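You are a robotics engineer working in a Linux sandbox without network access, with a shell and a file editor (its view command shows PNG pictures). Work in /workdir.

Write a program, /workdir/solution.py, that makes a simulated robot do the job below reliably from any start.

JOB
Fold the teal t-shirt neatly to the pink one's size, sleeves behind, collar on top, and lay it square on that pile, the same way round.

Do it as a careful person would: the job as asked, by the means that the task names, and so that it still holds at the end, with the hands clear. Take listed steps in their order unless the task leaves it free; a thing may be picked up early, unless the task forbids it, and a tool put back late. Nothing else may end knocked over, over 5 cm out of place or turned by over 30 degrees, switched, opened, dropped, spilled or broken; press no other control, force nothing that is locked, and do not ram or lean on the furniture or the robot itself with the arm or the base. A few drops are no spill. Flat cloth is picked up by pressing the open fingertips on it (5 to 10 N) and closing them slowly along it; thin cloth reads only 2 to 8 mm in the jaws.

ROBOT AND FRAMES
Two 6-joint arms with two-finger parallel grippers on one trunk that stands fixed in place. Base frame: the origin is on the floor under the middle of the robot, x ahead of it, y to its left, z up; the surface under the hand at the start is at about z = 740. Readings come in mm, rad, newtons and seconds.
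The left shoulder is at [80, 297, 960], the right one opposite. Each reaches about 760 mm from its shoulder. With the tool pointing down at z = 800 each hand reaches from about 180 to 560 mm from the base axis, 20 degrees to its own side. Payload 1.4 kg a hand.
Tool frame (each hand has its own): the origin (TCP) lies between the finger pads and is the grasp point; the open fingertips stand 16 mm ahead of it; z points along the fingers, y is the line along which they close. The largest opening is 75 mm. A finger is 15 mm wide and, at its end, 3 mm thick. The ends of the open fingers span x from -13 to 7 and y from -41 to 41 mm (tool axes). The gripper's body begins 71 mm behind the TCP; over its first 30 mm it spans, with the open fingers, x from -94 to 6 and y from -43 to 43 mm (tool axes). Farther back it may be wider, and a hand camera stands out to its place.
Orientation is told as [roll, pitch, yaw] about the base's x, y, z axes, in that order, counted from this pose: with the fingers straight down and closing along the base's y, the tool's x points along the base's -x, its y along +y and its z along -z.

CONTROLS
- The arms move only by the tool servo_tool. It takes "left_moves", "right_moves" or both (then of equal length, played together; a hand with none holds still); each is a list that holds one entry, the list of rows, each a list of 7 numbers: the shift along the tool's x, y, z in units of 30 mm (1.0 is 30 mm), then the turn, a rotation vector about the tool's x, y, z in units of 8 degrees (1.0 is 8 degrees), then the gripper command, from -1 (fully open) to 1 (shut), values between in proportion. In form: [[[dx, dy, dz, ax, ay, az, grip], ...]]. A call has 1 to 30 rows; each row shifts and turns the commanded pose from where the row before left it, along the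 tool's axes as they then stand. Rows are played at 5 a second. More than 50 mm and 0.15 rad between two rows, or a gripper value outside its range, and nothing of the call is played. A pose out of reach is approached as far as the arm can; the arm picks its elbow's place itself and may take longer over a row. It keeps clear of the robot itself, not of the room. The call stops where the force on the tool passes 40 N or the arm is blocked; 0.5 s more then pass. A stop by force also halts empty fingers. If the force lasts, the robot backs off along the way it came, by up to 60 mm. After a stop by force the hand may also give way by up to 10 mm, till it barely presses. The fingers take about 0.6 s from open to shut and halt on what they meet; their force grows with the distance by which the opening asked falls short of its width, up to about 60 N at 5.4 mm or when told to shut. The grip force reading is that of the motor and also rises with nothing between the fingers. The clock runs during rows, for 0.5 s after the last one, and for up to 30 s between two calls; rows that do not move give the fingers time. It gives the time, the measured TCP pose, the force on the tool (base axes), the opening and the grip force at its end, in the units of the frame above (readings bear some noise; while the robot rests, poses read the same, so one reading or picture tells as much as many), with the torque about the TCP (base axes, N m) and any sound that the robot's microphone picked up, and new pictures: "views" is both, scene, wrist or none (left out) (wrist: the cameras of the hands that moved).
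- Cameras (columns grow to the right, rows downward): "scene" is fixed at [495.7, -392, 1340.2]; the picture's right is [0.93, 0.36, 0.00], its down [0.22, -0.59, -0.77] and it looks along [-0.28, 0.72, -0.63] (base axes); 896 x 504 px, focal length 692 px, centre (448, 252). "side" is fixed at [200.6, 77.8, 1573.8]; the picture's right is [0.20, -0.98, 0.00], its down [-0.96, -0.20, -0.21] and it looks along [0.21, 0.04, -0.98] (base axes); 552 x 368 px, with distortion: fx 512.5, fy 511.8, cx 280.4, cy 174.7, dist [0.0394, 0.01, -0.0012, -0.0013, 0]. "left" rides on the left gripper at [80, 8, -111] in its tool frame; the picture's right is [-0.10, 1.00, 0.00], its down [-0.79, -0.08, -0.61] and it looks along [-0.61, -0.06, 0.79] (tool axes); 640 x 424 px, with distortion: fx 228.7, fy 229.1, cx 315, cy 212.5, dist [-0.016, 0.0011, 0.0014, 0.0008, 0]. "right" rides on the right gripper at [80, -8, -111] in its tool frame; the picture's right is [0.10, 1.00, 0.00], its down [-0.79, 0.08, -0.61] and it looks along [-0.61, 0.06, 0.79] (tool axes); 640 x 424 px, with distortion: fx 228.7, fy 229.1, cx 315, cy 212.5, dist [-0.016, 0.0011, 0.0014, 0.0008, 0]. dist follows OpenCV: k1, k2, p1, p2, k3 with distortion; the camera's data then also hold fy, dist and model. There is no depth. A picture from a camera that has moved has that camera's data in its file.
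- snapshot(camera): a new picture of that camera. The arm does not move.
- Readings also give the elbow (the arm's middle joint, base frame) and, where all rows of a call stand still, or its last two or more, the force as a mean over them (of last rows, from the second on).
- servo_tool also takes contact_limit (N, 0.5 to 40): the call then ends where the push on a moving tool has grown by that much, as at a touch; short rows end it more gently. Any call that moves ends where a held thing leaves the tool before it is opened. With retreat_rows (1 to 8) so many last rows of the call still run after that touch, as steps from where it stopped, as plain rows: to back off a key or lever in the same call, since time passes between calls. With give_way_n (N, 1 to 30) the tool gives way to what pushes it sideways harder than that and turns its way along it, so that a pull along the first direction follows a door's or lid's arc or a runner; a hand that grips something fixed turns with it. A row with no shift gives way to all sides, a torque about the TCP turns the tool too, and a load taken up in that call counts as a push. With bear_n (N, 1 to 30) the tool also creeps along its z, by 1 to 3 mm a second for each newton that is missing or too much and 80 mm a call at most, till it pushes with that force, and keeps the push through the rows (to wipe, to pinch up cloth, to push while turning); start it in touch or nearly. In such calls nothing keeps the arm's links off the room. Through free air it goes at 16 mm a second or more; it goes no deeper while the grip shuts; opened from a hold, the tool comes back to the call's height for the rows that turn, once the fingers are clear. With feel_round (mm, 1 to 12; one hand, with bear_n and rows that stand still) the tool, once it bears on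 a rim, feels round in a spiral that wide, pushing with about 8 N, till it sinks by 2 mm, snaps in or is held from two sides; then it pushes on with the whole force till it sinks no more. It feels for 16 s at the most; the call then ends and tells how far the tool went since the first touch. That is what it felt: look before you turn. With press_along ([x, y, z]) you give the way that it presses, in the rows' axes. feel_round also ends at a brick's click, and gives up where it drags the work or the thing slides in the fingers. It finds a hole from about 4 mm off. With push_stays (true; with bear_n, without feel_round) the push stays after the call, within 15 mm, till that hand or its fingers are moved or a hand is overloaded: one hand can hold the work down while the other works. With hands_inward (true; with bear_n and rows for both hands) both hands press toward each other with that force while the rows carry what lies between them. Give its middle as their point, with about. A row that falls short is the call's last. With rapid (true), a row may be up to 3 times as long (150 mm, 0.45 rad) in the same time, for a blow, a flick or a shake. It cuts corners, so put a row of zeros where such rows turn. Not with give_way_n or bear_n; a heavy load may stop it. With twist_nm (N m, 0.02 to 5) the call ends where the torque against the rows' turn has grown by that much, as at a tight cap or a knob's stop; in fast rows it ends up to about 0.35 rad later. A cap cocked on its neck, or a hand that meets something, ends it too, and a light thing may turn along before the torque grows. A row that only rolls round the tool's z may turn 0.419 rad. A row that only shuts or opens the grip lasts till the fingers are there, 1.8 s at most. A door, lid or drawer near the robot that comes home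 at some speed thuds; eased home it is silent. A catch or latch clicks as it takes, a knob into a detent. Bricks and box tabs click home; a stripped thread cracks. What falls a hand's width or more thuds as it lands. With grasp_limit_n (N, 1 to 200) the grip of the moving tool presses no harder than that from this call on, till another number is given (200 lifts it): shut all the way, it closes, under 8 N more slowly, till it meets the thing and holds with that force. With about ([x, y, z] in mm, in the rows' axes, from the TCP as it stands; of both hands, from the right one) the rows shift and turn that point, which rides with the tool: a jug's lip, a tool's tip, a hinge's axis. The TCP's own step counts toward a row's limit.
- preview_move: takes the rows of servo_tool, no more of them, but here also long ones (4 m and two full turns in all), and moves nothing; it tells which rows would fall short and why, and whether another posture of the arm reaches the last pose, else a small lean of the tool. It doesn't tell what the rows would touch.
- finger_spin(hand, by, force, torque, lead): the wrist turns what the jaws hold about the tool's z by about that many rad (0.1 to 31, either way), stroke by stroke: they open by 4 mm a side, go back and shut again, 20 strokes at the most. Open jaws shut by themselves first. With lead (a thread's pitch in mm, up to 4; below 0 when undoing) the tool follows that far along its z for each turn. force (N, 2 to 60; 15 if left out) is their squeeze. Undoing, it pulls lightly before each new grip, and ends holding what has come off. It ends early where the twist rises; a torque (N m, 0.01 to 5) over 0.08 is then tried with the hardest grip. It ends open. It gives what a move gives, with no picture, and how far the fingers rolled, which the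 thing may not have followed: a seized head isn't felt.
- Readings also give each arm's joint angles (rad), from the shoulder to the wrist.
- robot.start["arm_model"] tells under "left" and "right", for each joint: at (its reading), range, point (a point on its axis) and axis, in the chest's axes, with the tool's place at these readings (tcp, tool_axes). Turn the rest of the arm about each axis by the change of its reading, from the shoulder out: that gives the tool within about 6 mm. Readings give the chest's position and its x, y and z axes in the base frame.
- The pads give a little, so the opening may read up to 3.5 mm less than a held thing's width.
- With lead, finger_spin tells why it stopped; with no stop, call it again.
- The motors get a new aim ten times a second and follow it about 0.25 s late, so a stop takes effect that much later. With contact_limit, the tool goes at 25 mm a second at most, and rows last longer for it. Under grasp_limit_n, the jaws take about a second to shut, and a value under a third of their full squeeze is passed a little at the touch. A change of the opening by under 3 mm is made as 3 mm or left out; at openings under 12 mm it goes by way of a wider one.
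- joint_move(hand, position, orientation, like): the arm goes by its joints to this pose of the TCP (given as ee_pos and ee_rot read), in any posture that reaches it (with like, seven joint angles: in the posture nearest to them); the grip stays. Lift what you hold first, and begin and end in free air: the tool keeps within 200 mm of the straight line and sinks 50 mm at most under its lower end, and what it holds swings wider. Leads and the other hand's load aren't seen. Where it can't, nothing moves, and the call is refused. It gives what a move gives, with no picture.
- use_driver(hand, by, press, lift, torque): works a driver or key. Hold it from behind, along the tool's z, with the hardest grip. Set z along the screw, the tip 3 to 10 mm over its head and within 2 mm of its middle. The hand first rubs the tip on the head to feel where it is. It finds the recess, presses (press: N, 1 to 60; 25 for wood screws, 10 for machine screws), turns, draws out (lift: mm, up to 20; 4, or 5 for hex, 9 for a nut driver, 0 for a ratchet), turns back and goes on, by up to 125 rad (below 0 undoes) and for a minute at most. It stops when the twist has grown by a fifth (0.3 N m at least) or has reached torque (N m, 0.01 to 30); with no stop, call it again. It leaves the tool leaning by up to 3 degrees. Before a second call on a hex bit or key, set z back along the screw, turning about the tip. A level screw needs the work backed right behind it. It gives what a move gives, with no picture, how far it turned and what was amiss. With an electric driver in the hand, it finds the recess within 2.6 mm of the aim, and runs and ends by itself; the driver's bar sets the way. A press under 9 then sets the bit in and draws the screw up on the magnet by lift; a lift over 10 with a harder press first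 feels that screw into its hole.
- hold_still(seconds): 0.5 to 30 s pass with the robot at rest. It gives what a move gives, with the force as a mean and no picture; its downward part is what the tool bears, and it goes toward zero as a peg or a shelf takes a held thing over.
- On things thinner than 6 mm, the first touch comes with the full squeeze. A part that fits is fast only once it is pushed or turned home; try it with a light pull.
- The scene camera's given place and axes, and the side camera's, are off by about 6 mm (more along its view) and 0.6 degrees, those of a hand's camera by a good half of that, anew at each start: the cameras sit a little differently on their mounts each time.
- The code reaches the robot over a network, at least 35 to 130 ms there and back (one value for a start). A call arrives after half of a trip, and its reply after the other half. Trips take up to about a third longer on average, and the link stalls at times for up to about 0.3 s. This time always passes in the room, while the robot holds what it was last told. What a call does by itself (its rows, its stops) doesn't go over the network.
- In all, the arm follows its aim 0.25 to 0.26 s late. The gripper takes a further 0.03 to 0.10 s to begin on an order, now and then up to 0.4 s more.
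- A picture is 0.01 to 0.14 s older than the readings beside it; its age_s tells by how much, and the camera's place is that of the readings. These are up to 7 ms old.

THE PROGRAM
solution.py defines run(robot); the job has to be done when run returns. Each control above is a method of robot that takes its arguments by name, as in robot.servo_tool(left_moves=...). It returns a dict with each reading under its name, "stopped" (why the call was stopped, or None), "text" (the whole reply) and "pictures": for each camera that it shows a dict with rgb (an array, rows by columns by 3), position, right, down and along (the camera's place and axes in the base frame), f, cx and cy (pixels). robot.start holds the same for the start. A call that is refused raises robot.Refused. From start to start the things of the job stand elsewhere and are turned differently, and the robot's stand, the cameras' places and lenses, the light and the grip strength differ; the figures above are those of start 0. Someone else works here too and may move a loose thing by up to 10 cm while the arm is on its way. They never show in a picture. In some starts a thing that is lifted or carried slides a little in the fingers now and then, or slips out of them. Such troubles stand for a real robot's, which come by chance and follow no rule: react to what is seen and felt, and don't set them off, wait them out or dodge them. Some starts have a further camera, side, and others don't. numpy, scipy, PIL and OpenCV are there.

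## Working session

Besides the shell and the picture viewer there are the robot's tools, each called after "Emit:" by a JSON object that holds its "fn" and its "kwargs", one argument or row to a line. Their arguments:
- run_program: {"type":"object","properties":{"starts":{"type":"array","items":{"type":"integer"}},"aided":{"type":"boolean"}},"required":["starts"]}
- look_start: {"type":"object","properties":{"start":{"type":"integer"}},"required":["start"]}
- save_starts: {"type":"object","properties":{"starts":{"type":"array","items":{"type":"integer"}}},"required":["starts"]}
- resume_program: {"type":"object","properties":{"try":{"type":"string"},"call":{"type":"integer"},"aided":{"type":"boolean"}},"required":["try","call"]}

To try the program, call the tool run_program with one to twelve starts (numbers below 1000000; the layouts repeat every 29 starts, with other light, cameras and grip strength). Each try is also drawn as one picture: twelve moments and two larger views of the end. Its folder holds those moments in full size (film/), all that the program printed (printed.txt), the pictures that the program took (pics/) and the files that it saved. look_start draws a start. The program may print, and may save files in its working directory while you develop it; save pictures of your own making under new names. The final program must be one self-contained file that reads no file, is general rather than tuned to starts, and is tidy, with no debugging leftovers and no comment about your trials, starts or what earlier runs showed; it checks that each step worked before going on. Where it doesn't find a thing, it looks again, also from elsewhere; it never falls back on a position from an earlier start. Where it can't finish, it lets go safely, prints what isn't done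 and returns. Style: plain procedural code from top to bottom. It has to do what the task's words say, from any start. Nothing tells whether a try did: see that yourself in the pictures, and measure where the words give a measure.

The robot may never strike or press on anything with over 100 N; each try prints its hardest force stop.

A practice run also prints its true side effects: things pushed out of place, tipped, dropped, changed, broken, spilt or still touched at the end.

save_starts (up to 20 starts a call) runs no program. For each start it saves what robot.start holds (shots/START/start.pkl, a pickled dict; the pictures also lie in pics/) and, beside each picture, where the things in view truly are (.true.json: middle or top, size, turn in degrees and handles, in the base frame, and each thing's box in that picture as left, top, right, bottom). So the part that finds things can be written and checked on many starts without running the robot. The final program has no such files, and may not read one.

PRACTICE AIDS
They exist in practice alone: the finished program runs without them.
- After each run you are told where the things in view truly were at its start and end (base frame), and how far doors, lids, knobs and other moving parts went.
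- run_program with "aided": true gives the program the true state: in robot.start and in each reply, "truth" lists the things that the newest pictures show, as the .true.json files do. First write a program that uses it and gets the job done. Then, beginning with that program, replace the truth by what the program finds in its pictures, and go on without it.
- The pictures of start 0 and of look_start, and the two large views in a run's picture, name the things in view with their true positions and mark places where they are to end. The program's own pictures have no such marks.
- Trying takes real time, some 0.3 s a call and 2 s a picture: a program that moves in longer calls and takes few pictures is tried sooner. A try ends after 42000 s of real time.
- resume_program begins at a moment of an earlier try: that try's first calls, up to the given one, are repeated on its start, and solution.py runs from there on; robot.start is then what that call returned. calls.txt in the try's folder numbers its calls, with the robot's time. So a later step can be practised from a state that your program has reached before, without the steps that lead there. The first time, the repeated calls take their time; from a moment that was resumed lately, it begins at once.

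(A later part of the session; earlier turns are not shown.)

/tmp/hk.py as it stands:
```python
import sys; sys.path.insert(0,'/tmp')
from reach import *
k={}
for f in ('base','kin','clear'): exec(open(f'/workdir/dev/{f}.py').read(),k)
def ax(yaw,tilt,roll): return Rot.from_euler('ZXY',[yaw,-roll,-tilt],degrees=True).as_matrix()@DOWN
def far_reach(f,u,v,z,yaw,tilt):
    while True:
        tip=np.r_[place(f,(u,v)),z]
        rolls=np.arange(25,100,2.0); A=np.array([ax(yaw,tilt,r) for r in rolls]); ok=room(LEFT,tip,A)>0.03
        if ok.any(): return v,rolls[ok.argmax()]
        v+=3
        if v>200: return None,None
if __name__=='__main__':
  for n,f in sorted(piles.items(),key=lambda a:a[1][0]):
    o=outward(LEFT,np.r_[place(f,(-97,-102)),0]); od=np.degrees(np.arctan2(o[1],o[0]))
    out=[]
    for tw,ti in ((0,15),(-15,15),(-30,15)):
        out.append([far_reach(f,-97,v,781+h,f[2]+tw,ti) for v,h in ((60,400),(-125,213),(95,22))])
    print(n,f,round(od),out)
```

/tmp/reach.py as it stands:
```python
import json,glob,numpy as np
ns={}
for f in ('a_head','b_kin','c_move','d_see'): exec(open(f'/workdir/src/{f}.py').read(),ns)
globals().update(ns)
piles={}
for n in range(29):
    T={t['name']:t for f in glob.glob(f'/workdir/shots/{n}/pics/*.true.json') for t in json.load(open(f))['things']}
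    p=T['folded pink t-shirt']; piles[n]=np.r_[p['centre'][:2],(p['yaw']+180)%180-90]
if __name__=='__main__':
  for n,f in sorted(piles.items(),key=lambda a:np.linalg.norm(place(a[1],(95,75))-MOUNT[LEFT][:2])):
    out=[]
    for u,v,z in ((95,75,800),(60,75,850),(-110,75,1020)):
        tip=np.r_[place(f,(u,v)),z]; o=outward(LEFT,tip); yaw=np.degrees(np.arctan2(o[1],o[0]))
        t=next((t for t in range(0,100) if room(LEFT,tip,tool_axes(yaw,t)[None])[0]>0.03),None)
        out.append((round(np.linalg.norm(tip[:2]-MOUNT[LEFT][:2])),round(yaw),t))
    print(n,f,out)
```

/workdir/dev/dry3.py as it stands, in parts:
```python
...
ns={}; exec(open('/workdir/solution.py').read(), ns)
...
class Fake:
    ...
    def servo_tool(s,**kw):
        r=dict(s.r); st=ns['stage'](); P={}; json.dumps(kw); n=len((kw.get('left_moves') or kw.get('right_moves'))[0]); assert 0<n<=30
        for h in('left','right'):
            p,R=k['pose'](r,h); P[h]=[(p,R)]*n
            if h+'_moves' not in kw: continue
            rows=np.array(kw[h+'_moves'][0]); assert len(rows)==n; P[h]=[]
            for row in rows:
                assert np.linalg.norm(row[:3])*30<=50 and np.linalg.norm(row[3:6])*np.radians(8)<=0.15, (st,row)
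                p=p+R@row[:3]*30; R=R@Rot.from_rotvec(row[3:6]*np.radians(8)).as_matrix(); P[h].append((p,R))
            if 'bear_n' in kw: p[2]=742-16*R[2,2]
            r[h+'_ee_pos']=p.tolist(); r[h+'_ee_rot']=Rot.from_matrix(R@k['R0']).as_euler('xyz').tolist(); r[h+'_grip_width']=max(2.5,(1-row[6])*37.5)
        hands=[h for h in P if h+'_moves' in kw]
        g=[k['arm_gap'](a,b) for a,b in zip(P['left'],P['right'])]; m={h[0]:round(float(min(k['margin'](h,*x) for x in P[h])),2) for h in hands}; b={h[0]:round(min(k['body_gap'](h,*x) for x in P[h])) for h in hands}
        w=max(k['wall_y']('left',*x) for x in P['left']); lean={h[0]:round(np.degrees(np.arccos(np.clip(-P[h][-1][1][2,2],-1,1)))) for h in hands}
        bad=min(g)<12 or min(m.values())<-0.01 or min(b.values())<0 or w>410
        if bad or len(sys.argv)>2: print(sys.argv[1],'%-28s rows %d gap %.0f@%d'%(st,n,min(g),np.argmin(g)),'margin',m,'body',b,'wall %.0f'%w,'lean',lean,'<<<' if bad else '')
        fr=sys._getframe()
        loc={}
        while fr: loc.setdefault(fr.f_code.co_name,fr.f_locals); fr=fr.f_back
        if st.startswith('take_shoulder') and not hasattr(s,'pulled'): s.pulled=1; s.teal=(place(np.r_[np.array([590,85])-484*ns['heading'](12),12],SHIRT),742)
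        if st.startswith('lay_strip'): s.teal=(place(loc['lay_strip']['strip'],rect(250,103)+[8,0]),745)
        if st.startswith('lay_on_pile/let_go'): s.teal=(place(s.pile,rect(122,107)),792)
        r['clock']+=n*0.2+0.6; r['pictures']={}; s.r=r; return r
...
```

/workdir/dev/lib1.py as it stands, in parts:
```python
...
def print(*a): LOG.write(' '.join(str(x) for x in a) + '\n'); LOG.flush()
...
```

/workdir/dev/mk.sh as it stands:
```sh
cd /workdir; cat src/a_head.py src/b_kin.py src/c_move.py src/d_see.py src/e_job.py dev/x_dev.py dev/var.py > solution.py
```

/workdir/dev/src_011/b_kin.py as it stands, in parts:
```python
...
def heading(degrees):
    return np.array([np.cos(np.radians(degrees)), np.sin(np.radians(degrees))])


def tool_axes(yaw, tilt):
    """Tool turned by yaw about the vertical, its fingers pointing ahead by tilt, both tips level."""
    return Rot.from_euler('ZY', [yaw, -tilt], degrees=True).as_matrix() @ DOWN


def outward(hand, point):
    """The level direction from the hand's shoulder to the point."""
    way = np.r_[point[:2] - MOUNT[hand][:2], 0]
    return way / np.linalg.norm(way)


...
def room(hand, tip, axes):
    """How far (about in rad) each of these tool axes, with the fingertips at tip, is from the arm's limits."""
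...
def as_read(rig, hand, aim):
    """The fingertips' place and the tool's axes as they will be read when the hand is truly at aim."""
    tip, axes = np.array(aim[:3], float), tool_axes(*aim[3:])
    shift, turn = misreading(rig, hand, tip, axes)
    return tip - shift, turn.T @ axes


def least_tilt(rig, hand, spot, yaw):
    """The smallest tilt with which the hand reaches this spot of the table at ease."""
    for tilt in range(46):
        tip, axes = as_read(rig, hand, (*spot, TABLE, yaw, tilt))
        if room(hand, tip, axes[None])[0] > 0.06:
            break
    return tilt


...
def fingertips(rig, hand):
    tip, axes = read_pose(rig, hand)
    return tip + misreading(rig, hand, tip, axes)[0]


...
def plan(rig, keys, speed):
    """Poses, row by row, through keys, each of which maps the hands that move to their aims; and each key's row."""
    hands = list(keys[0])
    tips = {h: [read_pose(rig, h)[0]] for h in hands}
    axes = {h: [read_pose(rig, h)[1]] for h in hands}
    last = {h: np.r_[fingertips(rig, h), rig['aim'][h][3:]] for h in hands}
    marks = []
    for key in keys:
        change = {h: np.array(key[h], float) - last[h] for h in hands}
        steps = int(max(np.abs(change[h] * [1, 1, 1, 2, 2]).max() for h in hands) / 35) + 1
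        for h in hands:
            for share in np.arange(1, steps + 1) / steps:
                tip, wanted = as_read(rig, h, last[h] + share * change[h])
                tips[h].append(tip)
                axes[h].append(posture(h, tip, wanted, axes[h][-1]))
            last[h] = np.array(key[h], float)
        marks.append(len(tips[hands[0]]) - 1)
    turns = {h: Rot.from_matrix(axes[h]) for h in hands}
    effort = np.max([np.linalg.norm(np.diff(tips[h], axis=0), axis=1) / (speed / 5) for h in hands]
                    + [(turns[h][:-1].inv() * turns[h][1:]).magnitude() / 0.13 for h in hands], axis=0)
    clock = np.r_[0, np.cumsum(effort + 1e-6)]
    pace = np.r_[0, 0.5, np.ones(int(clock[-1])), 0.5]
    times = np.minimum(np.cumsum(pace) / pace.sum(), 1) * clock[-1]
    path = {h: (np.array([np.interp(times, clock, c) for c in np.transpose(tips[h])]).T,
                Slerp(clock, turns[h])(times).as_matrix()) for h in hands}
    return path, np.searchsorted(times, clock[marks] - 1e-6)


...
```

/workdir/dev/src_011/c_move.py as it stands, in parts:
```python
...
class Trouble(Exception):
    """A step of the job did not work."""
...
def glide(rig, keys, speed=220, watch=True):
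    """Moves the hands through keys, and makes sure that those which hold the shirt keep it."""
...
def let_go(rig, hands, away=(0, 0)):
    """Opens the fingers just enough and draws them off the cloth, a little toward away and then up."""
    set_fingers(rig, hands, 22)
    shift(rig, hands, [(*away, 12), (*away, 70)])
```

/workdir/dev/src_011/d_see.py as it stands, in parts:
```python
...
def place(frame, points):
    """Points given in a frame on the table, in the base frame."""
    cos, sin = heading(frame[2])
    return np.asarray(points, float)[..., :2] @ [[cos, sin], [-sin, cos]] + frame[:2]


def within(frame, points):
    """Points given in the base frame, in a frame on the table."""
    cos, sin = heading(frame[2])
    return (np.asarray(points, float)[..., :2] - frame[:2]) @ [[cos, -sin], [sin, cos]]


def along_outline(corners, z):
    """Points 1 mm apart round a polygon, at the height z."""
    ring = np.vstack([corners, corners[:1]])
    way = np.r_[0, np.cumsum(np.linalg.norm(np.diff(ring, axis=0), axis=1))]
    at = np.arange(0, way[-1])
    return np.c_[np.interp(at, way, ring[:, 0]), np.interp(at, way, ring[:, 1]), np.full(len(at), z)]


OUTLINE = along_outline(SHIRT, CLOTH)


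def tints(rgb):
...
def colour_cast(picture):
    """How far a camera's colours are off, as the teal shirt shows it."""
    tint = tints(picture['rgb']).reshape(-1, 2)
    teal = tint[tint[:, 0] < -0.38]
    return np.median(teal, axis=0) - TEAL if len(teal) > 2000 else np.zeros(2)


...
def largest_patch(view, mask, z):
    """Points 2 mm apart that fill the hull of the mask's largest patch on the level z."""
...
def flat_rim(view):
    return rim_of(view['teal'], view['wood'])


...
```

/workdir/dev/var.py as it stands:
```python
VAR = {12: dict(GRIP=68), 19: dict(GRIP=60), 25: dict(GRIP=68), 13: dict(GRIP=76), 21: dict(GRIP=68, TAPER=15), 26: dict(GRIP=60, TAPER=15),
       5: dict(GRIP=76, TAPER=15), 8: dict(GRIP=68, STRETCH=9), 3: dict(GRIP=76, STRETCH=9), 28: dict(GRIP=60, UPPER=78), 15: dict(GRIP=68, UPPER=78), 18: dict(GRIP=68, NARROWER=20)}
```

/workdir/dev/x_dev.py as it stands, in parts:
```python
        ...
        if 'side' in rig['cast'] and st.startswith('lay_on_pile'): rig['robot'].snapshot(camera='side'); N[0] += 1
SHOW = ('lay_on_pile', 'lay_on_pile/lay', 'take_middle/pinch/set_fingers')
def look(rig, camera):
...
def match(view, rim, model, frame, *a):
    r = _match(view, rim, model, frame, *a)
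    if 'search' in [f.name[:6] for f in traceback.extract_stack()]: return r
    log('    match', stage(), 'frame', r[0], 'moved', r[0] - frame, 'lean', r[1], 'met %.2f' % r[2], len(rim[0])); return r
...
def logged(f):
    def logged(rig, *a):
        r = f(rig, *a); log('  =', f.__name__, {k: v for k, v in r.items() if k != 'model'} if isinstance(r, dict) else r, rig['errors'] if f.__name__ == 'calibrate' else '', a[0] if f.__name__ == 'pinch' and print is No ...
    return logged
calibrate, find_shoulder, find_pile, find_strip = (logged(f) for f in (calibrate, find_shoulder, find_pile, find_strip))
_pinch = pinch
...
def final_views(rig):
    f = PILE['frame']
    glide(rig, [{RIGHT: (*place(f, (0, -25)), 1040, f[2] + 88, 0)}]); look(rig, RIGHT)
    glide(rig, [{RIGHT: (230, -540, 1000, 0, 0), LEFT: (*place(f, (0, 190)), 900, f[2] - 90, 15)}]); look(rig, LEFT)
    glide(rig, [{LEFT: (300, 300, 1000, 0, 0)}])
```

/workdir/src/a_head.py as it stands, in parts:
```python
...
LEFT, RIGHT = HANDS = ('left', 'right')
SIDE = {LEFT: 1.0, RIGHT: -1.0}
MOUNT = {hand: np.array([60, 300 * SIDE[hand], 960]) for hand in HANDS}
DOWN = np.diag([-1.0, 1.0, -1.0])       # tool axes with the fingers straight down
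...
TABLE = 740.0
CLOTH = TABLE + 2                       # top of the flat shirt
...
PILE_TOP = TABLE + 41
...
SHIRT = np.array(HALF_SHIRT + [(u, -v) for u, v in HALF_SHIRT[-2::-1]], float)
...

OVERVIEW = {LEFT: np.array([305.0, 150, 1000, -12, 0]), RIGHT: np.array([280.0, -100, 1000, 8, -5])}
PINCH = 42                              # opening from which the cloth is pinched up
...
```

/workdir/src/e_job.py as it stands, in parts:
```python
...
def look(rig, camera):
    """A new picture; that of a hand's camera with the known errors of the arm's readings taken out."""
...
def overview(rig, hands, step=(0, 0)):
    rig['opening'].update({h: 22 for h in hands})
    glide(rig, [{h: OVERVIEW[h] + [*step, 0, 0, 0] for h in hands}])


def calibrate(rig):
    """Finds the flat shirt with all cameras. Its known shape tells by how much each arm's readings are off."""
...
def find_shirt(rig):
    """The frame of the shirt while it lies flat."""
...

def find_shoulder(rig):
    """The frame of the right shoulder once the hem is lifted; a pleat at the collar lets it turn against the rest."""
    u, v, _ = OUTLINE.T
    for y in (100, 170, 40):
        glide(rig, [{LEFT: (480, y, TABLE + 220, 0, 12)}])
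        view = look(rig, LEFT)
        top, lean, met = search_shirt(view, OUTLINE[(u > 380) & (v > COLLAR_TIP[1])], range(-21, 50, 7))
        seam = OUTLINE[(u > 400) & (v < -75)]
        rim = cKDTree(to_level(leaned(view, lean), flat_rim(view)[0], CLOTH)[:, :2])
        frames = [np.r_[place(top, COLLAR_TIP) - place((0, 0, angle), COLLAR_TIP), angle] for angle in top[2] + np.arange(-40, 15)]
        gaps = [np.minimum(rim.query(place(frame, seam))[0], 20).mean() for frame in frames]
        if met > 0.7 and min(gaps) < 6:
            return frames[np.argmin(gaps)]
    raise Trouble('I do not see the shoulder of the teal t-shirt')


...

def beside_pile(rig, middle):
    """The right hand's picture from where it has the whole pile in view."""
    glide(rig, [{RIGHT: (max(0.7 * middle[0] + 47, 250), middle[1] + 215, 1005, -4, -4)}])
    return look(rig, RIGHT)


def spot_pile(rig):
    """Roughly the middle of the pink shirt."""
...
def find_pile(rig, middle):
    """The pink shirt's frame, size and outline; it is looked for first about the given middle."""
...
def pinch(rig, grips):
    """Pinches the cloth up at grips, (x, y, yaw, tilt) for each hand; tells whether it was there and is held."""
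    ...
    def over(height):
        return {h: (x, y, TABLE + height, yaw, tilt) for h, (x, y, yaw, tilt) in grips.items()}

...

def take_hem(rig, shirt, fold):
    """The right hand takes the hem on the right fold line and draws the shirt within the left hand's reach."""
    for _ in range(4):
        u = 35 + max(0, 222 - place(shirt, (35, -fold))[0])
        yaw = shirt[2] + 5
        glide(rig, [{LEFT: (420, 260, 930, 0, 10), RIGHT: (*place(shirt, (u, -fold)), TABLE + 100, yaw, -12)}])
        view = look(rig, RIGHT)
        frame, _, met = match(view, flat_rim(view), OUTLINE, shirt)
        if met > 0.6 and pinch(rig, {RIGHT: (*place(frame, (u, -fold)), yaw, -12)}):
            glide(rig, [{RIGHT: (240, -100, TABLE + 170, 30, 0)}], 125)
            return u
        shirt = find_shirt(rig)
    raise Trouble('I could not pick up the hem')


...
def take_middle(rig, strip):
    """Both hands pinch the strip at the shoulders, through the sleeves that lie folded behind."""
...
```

```bash
cd /workdir; cat > /tmp/hk2.py <<'E'
import sys; sys.path.insert(0,'/tmp')
from hk import *
import itertools
def tcp(f,u,v,h,A): return np.r_[place(f,(u,v)),781+h]-16*A[:,2],A
def pair_gap(a,b):
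    (A,G),(B,_)=a,b
    return (np.linalg.norm(A[:,None]-B[None],axis=2)-k['_RA'][G][:,None]-k['_RA'][G][None]).min()
for n in (12,16,1,0,19,22,5,26,8,13):
    f=piles[n]; print(n,f)
    for v,h in ((60,400),(-20,300),(-100,213),(-20,100),(95,22)):
        res={}
        for tw in (0,-15,-30):
            L=[]
            for ti in (0,15):
              for r in range(20,96,8):
                A=ax(f[2]+tw,ti,r); p=tcp(f,-97,v,h,A)
                if room(LEFT,p[0]+16*A[:,2],A[None])[0]>0.03 and k['ik'](LEFT,*p) is not None: L.append(((ti,r),k['_frames'](LEFT,*p),k['body_gap'](LEFT,*p)))
            R=[]
            for ti in (-10,5,20):
              for r in (-75,-60,-45,-30,-15,0):
                A=ax(f[2]+25,ti,r); p=tcp(f,70,v,h,A)
                if room(RIGHT,p[0]+16*A[:,2],A[None])[0]>0.03 and k['ik'](RIGHT,*p) is not None: R.append(((ti,r),k['_frames'](RIGHT,*p)))
            c=[(round(min(pair_gap(a[1],b[1]),a[2]+20)),round(a[2]),a[0],b[0]) for a in L for b in R]
            res[tw]=max(c) if c else None
        print('   ',v,h,res)
E
python3 /tmp/hk2.py
```

```text
12 [ 310. -289.    0.]
    60 400 {0: None, -15: None, -30: None}
    -20 300 {0: None, -15: None, -30: None}
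    -100 213 {0: (14, 6, (0, 92), (20, 0)), -15: (50, 45, (0, 92), (20, 0)), -30: (50, 45, (15, 92), (20, 0))}
    -20 100 {0: (33, 13, (0, 36), (20, -15)), -15: (34, 14, (0, 44), (20, -15)), -30: (35, 15, (0, 68), (20, -15))}
    95 22 {0: (22, 2, (0, 52), (20, 0)), -15: (24, 4, (0, 52), (20, -15)), -30: (30, 10, (0, 84), (20, 0))}
16 [ 312. -311.    0.]
    60 400 {0: None, -15: None, -30: None}
    -20 300 {0: None, -15: None, -30: None}
    -100 213 {0: (5, 1, (0, 92), (20, 0)), -15: (41, 39, (0, 92), (20, 0)), -30: (40, 39, (15, 92), (20, 0))}
    -20 100 {0: (32, 13, (0, 44), (20, -45)), -15: (35, 15, (0, 52), (20, -15)), -30: (37, 17, (0, 68), (20, -15))}
    95 22 {0: (24, 4, (0, 52), (20, 0)), -15: (26, 6, (0, 44), (20, -15)), -30: (32, 12, (0, 92), (20, 0))}
1 [ 324. -346.    0.]
    60 400 {0: None, -15: None, -30: None}
    -20 300 {0: None, -15: None, -30: None}
    -100 213 {0: (6, 13, (0, 92), (20, 0)), -15: (5, 13, (15, 92), (20, 0)), -30: None}
    -20 100 {0: (41, 21, (0, 68), (20, -15)), -15: (45, 25, (0, 60), (20, -15)), -30: (44, 24, (15, 68), (20, -15))}
    95 22 {0: (36, 16, (0, 44), (20, 0)), -15: (38, 18, (0, 44), (20, -30)), -30: (44, 24, (0, 92), (20, 0))}
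0 [ 334. -323.    0.]
    60 400 {0: None, -15: None, -30: None}
    -20 300 {0: None, -15: None, -30: None}
    -100 213 {0: (16, 21, (0, 92), (20, 0)), -15: (15, 21, (15, 92), (20, 0)), -30: None}
    -20 100 {0: (51, 31, (0, 60), (20, -15)), -15: (54, 34, (0, 60), (20, -30)), -30: (56, 36, (0, 84), (20, -45))}
    95 22 {0: (46, 26, (0, 36), (20, -15)), -15: (48, 28, (0, 36), (20, -30)), -30: (54, 34, (0, 92), (20, -45))}
19 [ 335. -276.  -10.]
    60 400 {0: None, -15: None, -30: None}
    -20 300 {0: None, -15: None, -30: None}
    -100 213 {0: (65, 57, (0, 92), (20, 0)), -15: (81, 74, (0, 92), (20, -15)), -30: (81, 74, (15, 92), (20, -15))}
    -20 100 {0: (53, 33, (0, 44), (20, -15)), -15: (55, 35, (0, 68), (20, -15)), -30: (57, 38, (0, 76), (20, -60))}
    95 22 {0: (66, 46, (0, 20), (20, -45)), -15: (70, 50, (0, 84), (20, -15)), -30: (71, 52, (0, 44), (20, -75))}
22 [ 335. -330.    9.]
    60 400 {0: None, -15: None, -30: None}
    -20 300 {0: None, -15: None, -30: None}
    -100 213 {0: (12, 25, (0, 92), (20, 0)), -15: (11, 25, (15, 92), (20, 0)), -30: None}
    -20 100 {0: (40, 20, (0, 76), (20, -15)), -15: (57, 37, (0, 60), (20, -30)), -30: (56, 36, (15, 68), (20, -15))}
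    95 22 {0: (32, 12, (0, 28), (20, -15)), -15: (34, 14, (0, 44), (20, -15)), -30: (37, 17, (0, 44), (20, -30))}
5 [ 339. -323.  -10.]
    60 400 {0: None, -15: None, -30: None}
    -20 300 {0: None, -15: None, -30: None}
    -100 213 {0: (40, 38, (0, 92), (20, 0)), -15: (40, 38, (15, 92), (20, 0)), -30: None}
    -20 100 {0: (56, 36, (0, 60), (20, -15)), -15: (59, 39, (0, 60), (20, -30)), -30: (58, 38, (15, 84), (20, 0))}
    95 22 {0: (69, 49, (0, 20), (20, -45)), -15: (74, 54, (0, 92), (20, -15)), -30: (74, 54, (15, 92), (20, -15))}
26 [ 360. -336.   14.]
    60 400 {0: None, -15: None, -30: None}
    -20 300 {0: None, -15: None, -30: None}
    -100 213 {0: (35, 54, (15, 92), (20, 0)), -15: None, -30: None}
    -20 100 {0: (46, 29, (0, 76), (20, -30)), -15: (67, 51, (0, 68), (20, -30)), -30: (62, 42, (15, 68), (20, -15))}
    95 22 {0: (50, 30, (0, 28), (20, -30)), -15: (52, 32, (0, 28), (20, -45)), -30: (51, 31, (0, 36), (20, -45))}
8 [ 404. -269.   -2.]
    60 400 {0: None, -15: None, -30: None}
    -20 300 {0: None, -15: None, -30: None}
    -100 213 {0: (89, 99, (0, 92), (20, 0)), -15: (89, 99, (15, 92), (20, 0)), -30: None}
    -20 100 {0: (113, 94, (0, 52), (20, -45)), -15: (105, 88, (15, 44), (20, -45)), -30: (92, 99, (15, 52), (20, -45))}
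    95 22 {0: (89, 69, (0, 20), (20, -60)), -15: (98, 80, (0, 28), (20, -75)), -30: (95, 75, (15, 52), (20, -60))}
13 [ 500. -288.    6.]
    60 400 {0: None, -15: None, -30: None}
    -20 300 {0: None, -15: None, -30: None}
    -100 213 {0: None, -15: None, -30: None}
    -20 100 {0: (117, 98, (15, 92), (20, 0)), -15: (97, 125, (15, 92), (20, 0)), -30: None}
    95 22 {0: (117, 113, (0, 92), (20, -30)), -15: (117, 113, (15, 92), (20, -30)), -30: (84, 147, (15, 92), (20, -30))}
```

```bash
cd /workdir; cat > /tmp/hk3.py <<'E'
import sys; sys.path.insert(0,'/tmp')
from hk import *
def tcp(f,u,v,h,A): return np.r_[place(f,(u,v)),781+h]-16*A[:,2],A
def pair_gap(a,b):
    (A,G),(B,_)=a,b
    return (np.linalg.norm(A[:,None]-B[None],axis=2)-k['_RA'][G][:,None]-k['_RA'][G][None]).min()
for n in (12,1,19,26,8,13):
    f=piles[n]; print(n,f)
    for v,h in ((60,400),(-20,300),(-80,213)):
        res={}
        L=[]
        for tw in (0,-15):
            for ti in (0,15):
              for r in range(20,96,12):
                A=ax(f[2]+tw,ti,r); p=tcp(f,-97,v,h,A)
                if room(LEFT,p[0]+16*A[:,2],A[None])[0]>0.03 and k['ik'](LEFT,*p) is not None: L.append(((tw,ti,r),k['_frames'](LEFT,*p),k['body_gap'](LEFT,*p)))
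        for tw in (-30,0,30):
            R=[]
            for ti in (0,15,30,45,60):
              for r in (-80,-65,-50,-35,-20,0):
                A=ax(f[2]+tw,ti,r); p=tcp(f,70,v,h,A)
                if room(RIGHT,p[0]+16*A[:,2],A[None])[0]>0.03 and k['ik'](RIGHT,*p) is not None: R.append(((ti,r),k['_frames'](RIGHT,*p)))
            c=[(round(pair_gap(a[1],b[1])),round(a[2]),a[0],b[0]) for a in L for b in R]
            res[tw]=max(c) if c else None
        print('   ',v,h,len(L),res)
E
python3 /tmp/hk3.py
```

```text
12 [ 310. -289.    0.]
    60 400 15 {-30: (83, 99, (0, 15, 92), (0, -65)), 0: (76, 99, (0, 15, 92), (30, -65)), 30: (94, 99, (0, 15, 92), (45, 0))}
    -20 300 15 {-30: (76, 99, (-15, 0, 92), (15, -20)), 0: (73, 99, (0, 0, 92), (30, -50)), 30: (83, 99, (0, 0, 80), (60, -20))}
    -80 213 15 {-30: (68, 55, (-15, 0, 92), (0, -50)), 0: (70, 55, (-15, 0, 92), (30, -50)), 30: (71, 55, (-15, 0, 92), (60, -50))}
1 [ 324. -346.    0.]
    60 400 11 {-30: (58, 99, (0, 15, 92), (15, -50)), 0: (37, 99, (0, 15, 92), (45, -50)), 30: (91, 99, (0, 0, 92), (45, 0))}
    -20 300 11 {-30: (70, 99, (-15, 0, 92), (15, -35)), 0: (69, 99, (-15, 0, 92), (30, -35)), 30: (80, 99, (-15, 0, 92), (60, -20))}
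    -80 213 7 {-30: (19, 11, (-15, 15, 92), (30, -50)), 0: (20, 87, (-15, 15, 80), (45, 0)), 30: (18, 11, (0, 0, 92), (60, 0))}
19 [ 335. -276.  -10.]
    60 400 12 {-30: (94, 99, (0, 15, 92), (0, -50)), 0: (115, 99, (0, 15, 92), (15, -80)), 30: (115, 99, (0, 15, 92), (45, -65))}
    -20 300 15 {-30: (94, 99, (0, 15, 92), (0, -50)), 0: (76, 99, (0, 15, 92), (30, -65)), 30: (106, 99, (0, 0, 92), (45, -35))}
    -80 213 14 {-30: (86, 70, (0, 0, 92), (0, -50)), 0: (83, 74, (-15, 0, 92), (15, -35)), 30: (88, 70, (0, 0, 92), (45, -35))}
26 [ 360. -336.   14.]
    60 400 11 {-30: (44, 99, (0, 0, 92), (15, -65)), 0: (36, 99, (0, 0, 92), (45, -65)), 30: (80, 99, (-15, 0, 92), (60, -20))}
    -20 300 11 {-30: (53, 99, (-15, 0, 92), (15, -50)), 0: (52, 99, (-15, 0, 92), (30, 0)), 30: (70, 99, (-15, 0, 92), (60, 0))}
    -80 213 6 {-30: (40, 46, (0, 0, 92), (30, 0)), 0: (38, 46, (0, 0, 92), (30, 0)), 30: (39, 46, (0, 0, 92), (60, 0))}
8 [ 404. -269.   -2.]
    60 400 12 {-30: (83, 99, (0, 15, 92), (0, -65)), 0: (115, 99, (0, 15, 92), (15, -80)), 30: (94, 99, (0, 15, 92), (45, 0))}
    -20 300 12 {-30: (94, 99, (0, 15, 92), (0, -50)), 0: (76, 99, (0, 15, 92), (30, -65)), 30: (108, 99, (0, 0, 92), (45, -35))}
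    -80 213 12 {-30: (103, 99, (0, 0, 92), (0, -35)), 0: (100, 99, (0, 0, 92), (15, -35)), 30: (108, 99, (0, 0, 92), (45, -35))}
13 [ 500. -288.    6.]
    60 400 8 {-30: (76, 99, (0, 15, 92), (0, -80)), 0: (76, 99, (0, 15, 92), (30, -80)), 30: (83, 99, (0, 15, 92), (60, 0))}
    -20 300 7 {-30: (45, 99, (0, 15, 92), (30, -35)), 0: (37, 99, (0, 15, 92), (45, -50)), 30: (92, 99, (0, 0, 92), (45, 0))}
    -80 213 2 {-30: (58, 99, (0, 15, 92), (15, -50)), 0: (66, 99, (0, 15, 92), (30, 0)), 30: (94, 99, (0, 15, 92), (45, 0))}
```

```bash
cd /workdir; cp -r src dev/src_012; cp dev/src_011/* src/; python3 - <<'E'
import re
p='src/b_kin.py'; s=open(p).read()
s=s.replace('''def tool_axes(yaw, tilt):
    """Tool turned by yaw about the vertical, its fingers pointing ahead by tilt, both tips level."""
    return Rot.from_euler('ZY', [yaw, -tilt], degrees=True).as_matrix() @ DOWN
''','''def aim_at(spot, z, yaw, tilt=0, roll=0):
    return np.array([*spot, z, yaw, tilt, roll], float)


def tool_axes(yaw, tilt, roll):
    """Tool turned by yaw about the vertical, its fingers pointing ahead by tilt and to the right by roll."""
    return Rot.from_euler('ZXY', [yaw, -roll, -tilt], degrees=True).as_matrix() @ DOWN
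''')
s=s.replace("as_read(rig, hand, (*spot, TABLE, yaw, tilt))","as_read(rig, hand, aim_at(spot, TABLE, yaw, tilt))")
s=s.replace("[1, 1, 1, 2, 2]","[1, 1, 1, 2, 2, 2]")
open(p,'w').write(s)
p='src/a_head.py'; s=open(p).read()
s=s[:s.index('OVERVIEW =')]+'''HALVED = np.array([(0, 182), (250, 182), (250, -182), (0, -182)], float)

OVERVIEW = {LEFT: np.array([305.0, 150, 1000, -12, 0, 0]), RIGHT: np.array([280.0, -100, 1000, 8, -5, 0])}
PINCH = 42                              # opening from which the cloth is pinched up
MIDDLE = 250
WIDE = 155
SPAN = {LEFT: 25, RIGHT: 192}
NARROWER = 4
TAUT = 3
TURN = 8
LAND = 60
SWING = 110
REACH = 780
SPEED = 110
'''
open(p,'w').write(s)
p='src/d_see.py'; s=open(p).read()
s=s.replace("OUTLINE = along_outline(SHIRT, CLOTH)\n","OUTLINE = along_outline(SHIRT, CLOTH)\nHALVED_OUTLINE = along_outline(HALVED, CLOTH + 2)\n")
open(p,'w').write(s)
p='src/e_job.py'; s=open(p).read()
s=s.replace("OVERVIEW[h] + [*step, 0, 0, 0]","OVERVIEW[h] + aim_at(step, 0, 0)")
s=s[:s.index('def find_shoulder')]+s[s.index('def beside_pile'):]
s=s.replace("{RIGHT: (max(0.7 * middle[0] + 47, 250), middle[1] + 215, 1005, -4, -4)}","{RIGHT: aim_at((max(0.7 * middle[0] + 47, 250), middle[1] + 215), 1005, -4, -4)}")
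s=s.replace("(x, y, TABLE + height, yaw, tilt) for h","aim_at((x, y), TABLE + height, yaw, tilt) for h")
s=s[:s.index('def take_hem')]+'''def take_middle(rig, shirt):
    """Both hands pinch the flat shirt half way up, near its sides."""
    def grip(hand, frame):
        spot, yaw = place(frame, (MIDDLE, SIDE[hand] * WIDE)), frame[2] + {LEFT: -80, RIGHT: 70}[hand]
        return (*spot, yaw, least_tilt(rig, hand, spot, yaw))

    for _ in range(4):
        glide(rig, [{h: aim_at(grip(h, shirt)[:2], TABLE + 130, *grip(h, shirt)[2:]) for h in HANDS}])
        views = {h: look(rig, h) for h in HANDS}
        fits = {h: match(view, flat_rim(view), OUTLINE, shirt) for h, view in views.items()}
        if min(met for _, _, met in fits.values()) > 0.5 and pinch(rig, {h: grip(h, fits[h][0]) for h in HANDS}):
            return
        shirt = find_shirt(rig)
    raise Trouble('I could not pick up the shirt')


def halve(rig, crease):
    """Hangs the shirt from its middle and lays it down toward the robot, so that its lower half ends up behind."""
    def key(frame, u, height):
        return {h: aim_at(place(frame, (u, SIDE[h] * (WIDE + TAUT))), TABLE + height, frame[2] + {LEFT: -80, RIGHT: 70}[h], 5) for h in HANDS}

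    middle = np.mean([fingertips(rig, h)[:2] for h in HANDS], axis=0)
    above = np.r_[place(crease, (MIDDLE + 12, 0)), crease[2]]
    start = np.r_[middle, crease[2]]
    glide(rig, [key(start + 0.15 * (above - start), 0, 170), key(start + 0.5 * (above - start), 0, 275), key(above, 0, 285)], 140)
    glide(rig, [key(crease, u, height) for u, height in ((MIDDLE + 5, 242), (170, 165), (98, 97), (20, 40), (0, 15))], 120)
    let_go(rig, HANDS, -15 * heading(crease[2]))


def take_side(rig, crease, fold):
    """Both hands pinch the halved shirt on its left fold line, the left one at the crease."""
    def grip(hand, frame):
        spot = place(frame, (SPAN[hand], fold))
        if hand == LEFT:
            return (*spot, frame[2] - 8, 15)
        return (*spot, frame[2] + 25, least_tilt(rig, hand, spot, frame[2] + 25))

    for _ in range(4):
        glide(rig, [{LEFT: OVERVIEW[LEFT] + [-20, 0, 0, 0, 0, 0], RIGHT: aim_at((300, -200), 980, 20)}])
        view = look(rig, LEFT)
        crease, _, met = match(view, flat_rim(view), HALVED_OUTLINE, crease)
        glide(rig, [{h: aim_at(np.add(grip(h, crease)[:2], (-15 * SIDE[h], 15 * SIDE[h])), TABLE + 130, *grip(h, crease)[2:]) for h in HANDS}])
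        views = {h: look(rig, h) for h in HANDS}
        fits = {h: match(view, flat_rim(view), HALVED_OUTLINE, crease) for h, view in views.items()}
        if pinch(rig, {h: grip(h, crease) for h in HANDS}):
            return crease
    raise Trouble('I could not pick up the halved shirt')


def lay_on_pile(rig, crease, pile, fold):
    """Hangs the halved shirt from its left fold line and lays it on the pile to and fro, so that both sides end up behind."""
    near = -pile['length'] / 2
    frame = pile['frame']
    along = {LEFT: near + SPAN[LEFT] - TAUT / 2, RIGHT: near + SPAN[RIGHT] + TAUT / 2}
    swing = next(v for v in range(-SWING, 0, 2) if np.linalg.norm(place(frame, (along[LEFT], v)) - MOUNT[LEFT][:2]) < REACH)
    x, y, _ = outward(LEFT, place(frame, (along[LEFT], swing)))
    stretched = (0, np.degrees(np.arctan2(y, x)) + 90, 90)
    high = {LEFT: (0, 12, 82), RIGHT: (frame[2] + 25, 52, -15)}
    far = {LEFT: stretched, RIGHT: (frame[2] + 25, 48, -15)}
    back = {LEFT: (frame[2] - 8, 8, 62), RIGHT: (frame[2] + 25, 22, -20)}
    low = {LEFT: (frame[2] - 8, 6, 40), RIGHT: (frame[2] + 25, 12, -10)}

    def key(v, height, turns):
        return {h: aim_at(place(frame, (along[h], v)), PILE_TOP + height, *turns[h]) for h in HANDS}

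    def between(way, turned, z):
        start, end = rig['aim'], key(LAND, 400, high)
        return {h: np.r_[start[h][:2] + way * (end[h] - start[h])[:2], z, start[h][3:] + turned * (end[h] - start[h])[3:]] for h in HANDS}

    glide(rig, [between(0.05, 0.3, TABLE + 170), between(0.2, 0.8, TABLE + 350), between(0.45, 1, PILE_TOP + 400), between(1, 1, PILE_TOP + 400)], 125)
    turn = 2 * fold + TURN
    glide(rig, [key(LAND, 388, high), key(LAND - 8, 365, high), key(-25, 292, high), key(swing, turn + 12, far), key(swing, turn - 22, far)], SPEED)
    glide(rig, [key(18, fold - 12, back), key(fold - 22, 35, low), key(fold - 7, 18, low)], SPEED)
    let_go(rig, HANDS, 22 * heading(frame[2] + 90))


def check_result(rig, pile):
    glide(rig, [{LEFT: aim_at((305, 50), 950, -12, 0, 20)}, {LEFT: OVERVIEW[LEFT]}])
    view = beside_pile(rig, pile['frame'][:2])
    patch = within(pile['frame'], largest_patch(view, view['teal'], PILE_TOP + 8))
    beyond = np.r_[patch.max(0), -patch.min(0)] - np.tile([pile['length'], pile['width']], 2) / 2
    print('beyond the far, left, near and right edge:', beyond.round())


def run(robot):
    rig = dict(robot=robot, now=robot.start, opening={h: 75 for h in HANDS}, aim={h: np.zeros(6) for h in HANDS},
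               errors={h: dict(shift=np.zeros(2), turn=np.zeros(3), height=0.0) for h in HANDS},
               cast={camera: colour_cast(picture) for camera, picture in robot.start['pictures'].items()})
    try:
        shirt = calibrate(rig)
        pile = find_pile(rig, spot_pile(rig))
        fold = (pile['width'] - NARROWER) / 2
        beside = max(place(pile['frame'], (u, pile['width'] / 2))[1] for u in (-120, 120)) + 185
        crease = np.array([290, np.clip(beside, -10, 30), 0])
        take_middle(rig, shirt)
        halve(rig, crease)
        crease = take_side(rig, crease, fold)
        lay_on_pile(rig, crease, pile, fold)
        check_result(rig, pile)
    except Trouble as trouble:
        print('Not done:', trouble)
'''
open(p,'w').write(s)
p='dev/x_dev.py'; s=open(p).read()
s=s.replace("calibrate, find_shoulder, find_pile, find_strip = (logged(f) for f in (calibrate, find_shoulder, find_pile, find_strip))","calibrate, find_pile = (logged(f) for f in (calibrate, find_pile))")
s=s.replace("SHOW = ('lay_on_pile', 'lay_on_pile/lay', 'take_middle/pinch/set_fingers')","SHOW = ('lay_on_pile', 'halve', 'halve/let_go/shift', 'take_side/pinch/set_fingers')")
s=s.replace("{RIGHT: (*place(f, (0, -25)), 1040, f[2] + 88, 0)}","{RIGHT: aim_at(place(f, (0, -25)), 1040, f[2] + 88, 0)}")
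s=s.replace("{RIGHT: (230, -540, 1000, 0, 0), LEFT: (*place(f, (0, 190)), 900, f[2] - 90, 15)}","{RIGHT: aim_at((230, -540), 1000, 0, 0), LEFT: aim_at(place(f, (0, 190)), 900, f[2] - 90, 15)}")
s=s.replace("{LEFT: (300, 300, 1000, 0, 0)}","{LEFT: aim_at((300, 300), 1000, 0, 0)}")
open(p,'w').write(s)
p='dev/dry3.py'; s=open(p).read()
a=s.index("        if st.startswith('take_shoulder')"); b=s.index("        if st.startswith('lay_on_pile/let_go')")
s=s[:a]+"        if st.startswith('halve'): s.teal=(place(loc['halve']['crease'],ns['HALVED']),744)\n"+s[b:]
s=s.replace("bad=min(g)<12","bad=min(g)<25")
open(p,'w').write(s)
E
echo 'VAR = {}' > dev/var.py; bash dev/mk.sh; mkdir -p /tmp/dry; cd /tmp/dry; python3 /workdir/dev/dry3.py 8 v
```

```text
8 calibrate/overview           rows 4 gap 111@2 margin {'l': 0.03, 'r': 0.06} body {'l': 99, 'r': 99} wall 335 lean {'l': 1, 'r': 4} 
8 spot_pile/overview           rows 2 gap 113@0 margin {'r': 0.06} body {'r': 99} wall 313 lean {'r': 4} 
8 find_pile/beside_pile        rows 3 gap 85@2 margin {'r': 0.05} body {'r': 99} wall 313 lean {'r': 8} 
8 take_middle                  rows 12 gap 85@0 margin {'l': 0.05, 'r': 0.06} body {'l': 99, 'r': 99} wall 460 lean {'l': 0, 'r': 25} <<<
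8 take_middle/pinch            rows 4 gap 154@3 margin {'l': 0.32, 'r': 0.03} body {'l': 99, 'r': 99} wall 460 lean {'l': 0, 'r': 18} <<<
8 take_middle/pinch            rows 3 gap 154@1 margin {'l': 0.56, 'r': 0.05} body {'l': 99, 'r': 99} wall 460 lean {'l': 0, 'r': 18} <<<
8 take_middle/pinch/bear       rows 8 gap 154@5 margin {'l': 0.56} body {'l': 99} wall 460 lean {'l': 0} <<<
8 take_middle/pinch/bear       rows 8 gap 156@0 margin {'r': 0.12} body {'r': 99} wall 460 lean {'r': 18} <<<
8 take_middle/pinch/bear       rows 11 gap 157@9 margin {'l': 0.56} body {'l': 264} wall 460 lean {'l': 0} <<<
8 take_middle/pinch/bear       rows 11 gap 158@0 margin {'r': 0.25} body {'r': 99} wall 460 lean {'r': 18} <<<
8 take_middle/pinch/set_fingers rows 2 gap 165@0 margin {'l': 0.56, 'r': 0.41} body {'l': 264, 'r': 99} wall 460 lean {'l': 0, 'r': 18} <<<
8 take_middle/pinch/shift      rows 4 gap 165@0 margin {'l': 0.56, 'r': 0.33} body {'l': 99, 'r': 99} wall 460 lean {'l': 0, 'r': 18} <<<
8 halve                        rows 13 gap 161@3 margin {'l': 0.04, 'r': 0.08} body {'l': 99, 'r': 99} wall 458 lean {'l': 24, 'r': 28} <<<
8 halve                        rows 18 gap 121@17 margin {'l': 0.06, 'r': 0.09} body {'l': 62, 'r': 63} wall 310 lean {'l': 5, 'r': 5} 
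8 halve/let_go/set_fingers     rows 2 gap 121@0 margin {'l': 0.65, 'r': 0.81} body {'l': 62, 'r': 63} wall 301 lean {'l': 5, 'r': 5} 
8 halve/let_go/shift           rows 5 gap 117@1 margin {'l': 0.62, 'r': 0.78} body {'l': 48, 'r': 50} wall 304 lean {'l': 5, 'r': 5} 
8 take_side                    rows 11 gap 119@0 margin {'l': 0.05, 'r': 0.11} body {'l': 64, 'r': 65} wall 320 lean {'l': 1, 'r': 0} 
8 take_side                    rows 11 gap 6@10 margin {'l': 0.08, 'r': 0.08} body {'l': 87, 'r': 99} wall 323 lean {'l': 15, 'r': 36} <<<
8 take_side/pinch              rows 4 gap -26@1 margin {'l': 0.74, 'r': 0.02} body {'l': 25, 'r': 99} wall 310 lean {'l': 15, 'r': 29} <<<
8 take_side/pinch              rows 3 gap -18@0 margin {'l': 0.71, 'r': 0.04} body {'l': 20, 'r': 99} wall 268 lean {'l': 15, 'r': 29} <<<
8 take_side/pinch/bear         rows 8 gap -17@0 margin {'l': 0.67, 'r': 0.11} body {'l': 16, 'r': 99} wall 261 lean {'l': 15, 'r': 29} <<<
8 take_side/pinch/bear         rows 11 gap -16@0 margin {'l': 0.62, 'r': 0.29} body {'l': 5, 'r': 160} wall 258 lean {'l': 15, 'r': 29} <<<
8 take_side/pinch/set_fingers  rows 2 gap -9@0 margin {'l': 0.62, 'r': 0.5} body {'l': 5, 'r': 160} wall 258 lean {'l': 15, 'r': 29} <<<
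8 take_side/pinch/shift        rows 4 gap -13@1 margin {'l': 0.64, 'r': 0.44} body {'l': 6, 'r': 99} wall 284 lean {'l': 15, 'r': 29} <<<
8 lay_on_pile                  rows 27 gap -5@0 margin {'l': 0.46, 'r': 0.3} body {'l': 36, 'r': 99} wall 367 lean {'l': 82, 'r': 53} <<<
8 lay_on_pile                  rows 14 gap 41@11 margin {'l': 0.43, 'r': 0.43} body {'l': 48, 'r': 99} wall 276 lean {'l': 90, 'r': 50} 
8 lay_on_pile                  rows 14 gap 55@0 margin {'l': 0.44, 'r': 0.66} body {'l': 48, 'r': 99} wall 158 lean {'l': 40, 'r': 16} 
8 lay_on_pile/let_go/set_fingers rows 2 gap 58@0 margin {'l': 1.01, 'r': 0.74} body {'l': 48, 'r': 99} wall 158 lean {'l': 40, 'r': 16} 
8 lay_on_pile/let_go/shift     rows 5 gap 58@0 margin {'l': 0.99, 'r': 0.5} body {'l': 50, 'r': 99} wall 196 lean {'l': 40, 'r': 16} 
8 check_result                 rows 9 gap 66@0 margin {'l': 0.03} body {'l': 99} wall 314 lean {'l': 1} 
8 check_result/beside_pile     rows 7 gap 86@6 margin {'r': 0.06} body {'r': 99} wall 314 lean {'r': 8} 
beyond the far, left, near and right edge: [ 2. -0. -0.  3.]
8 time 67
```

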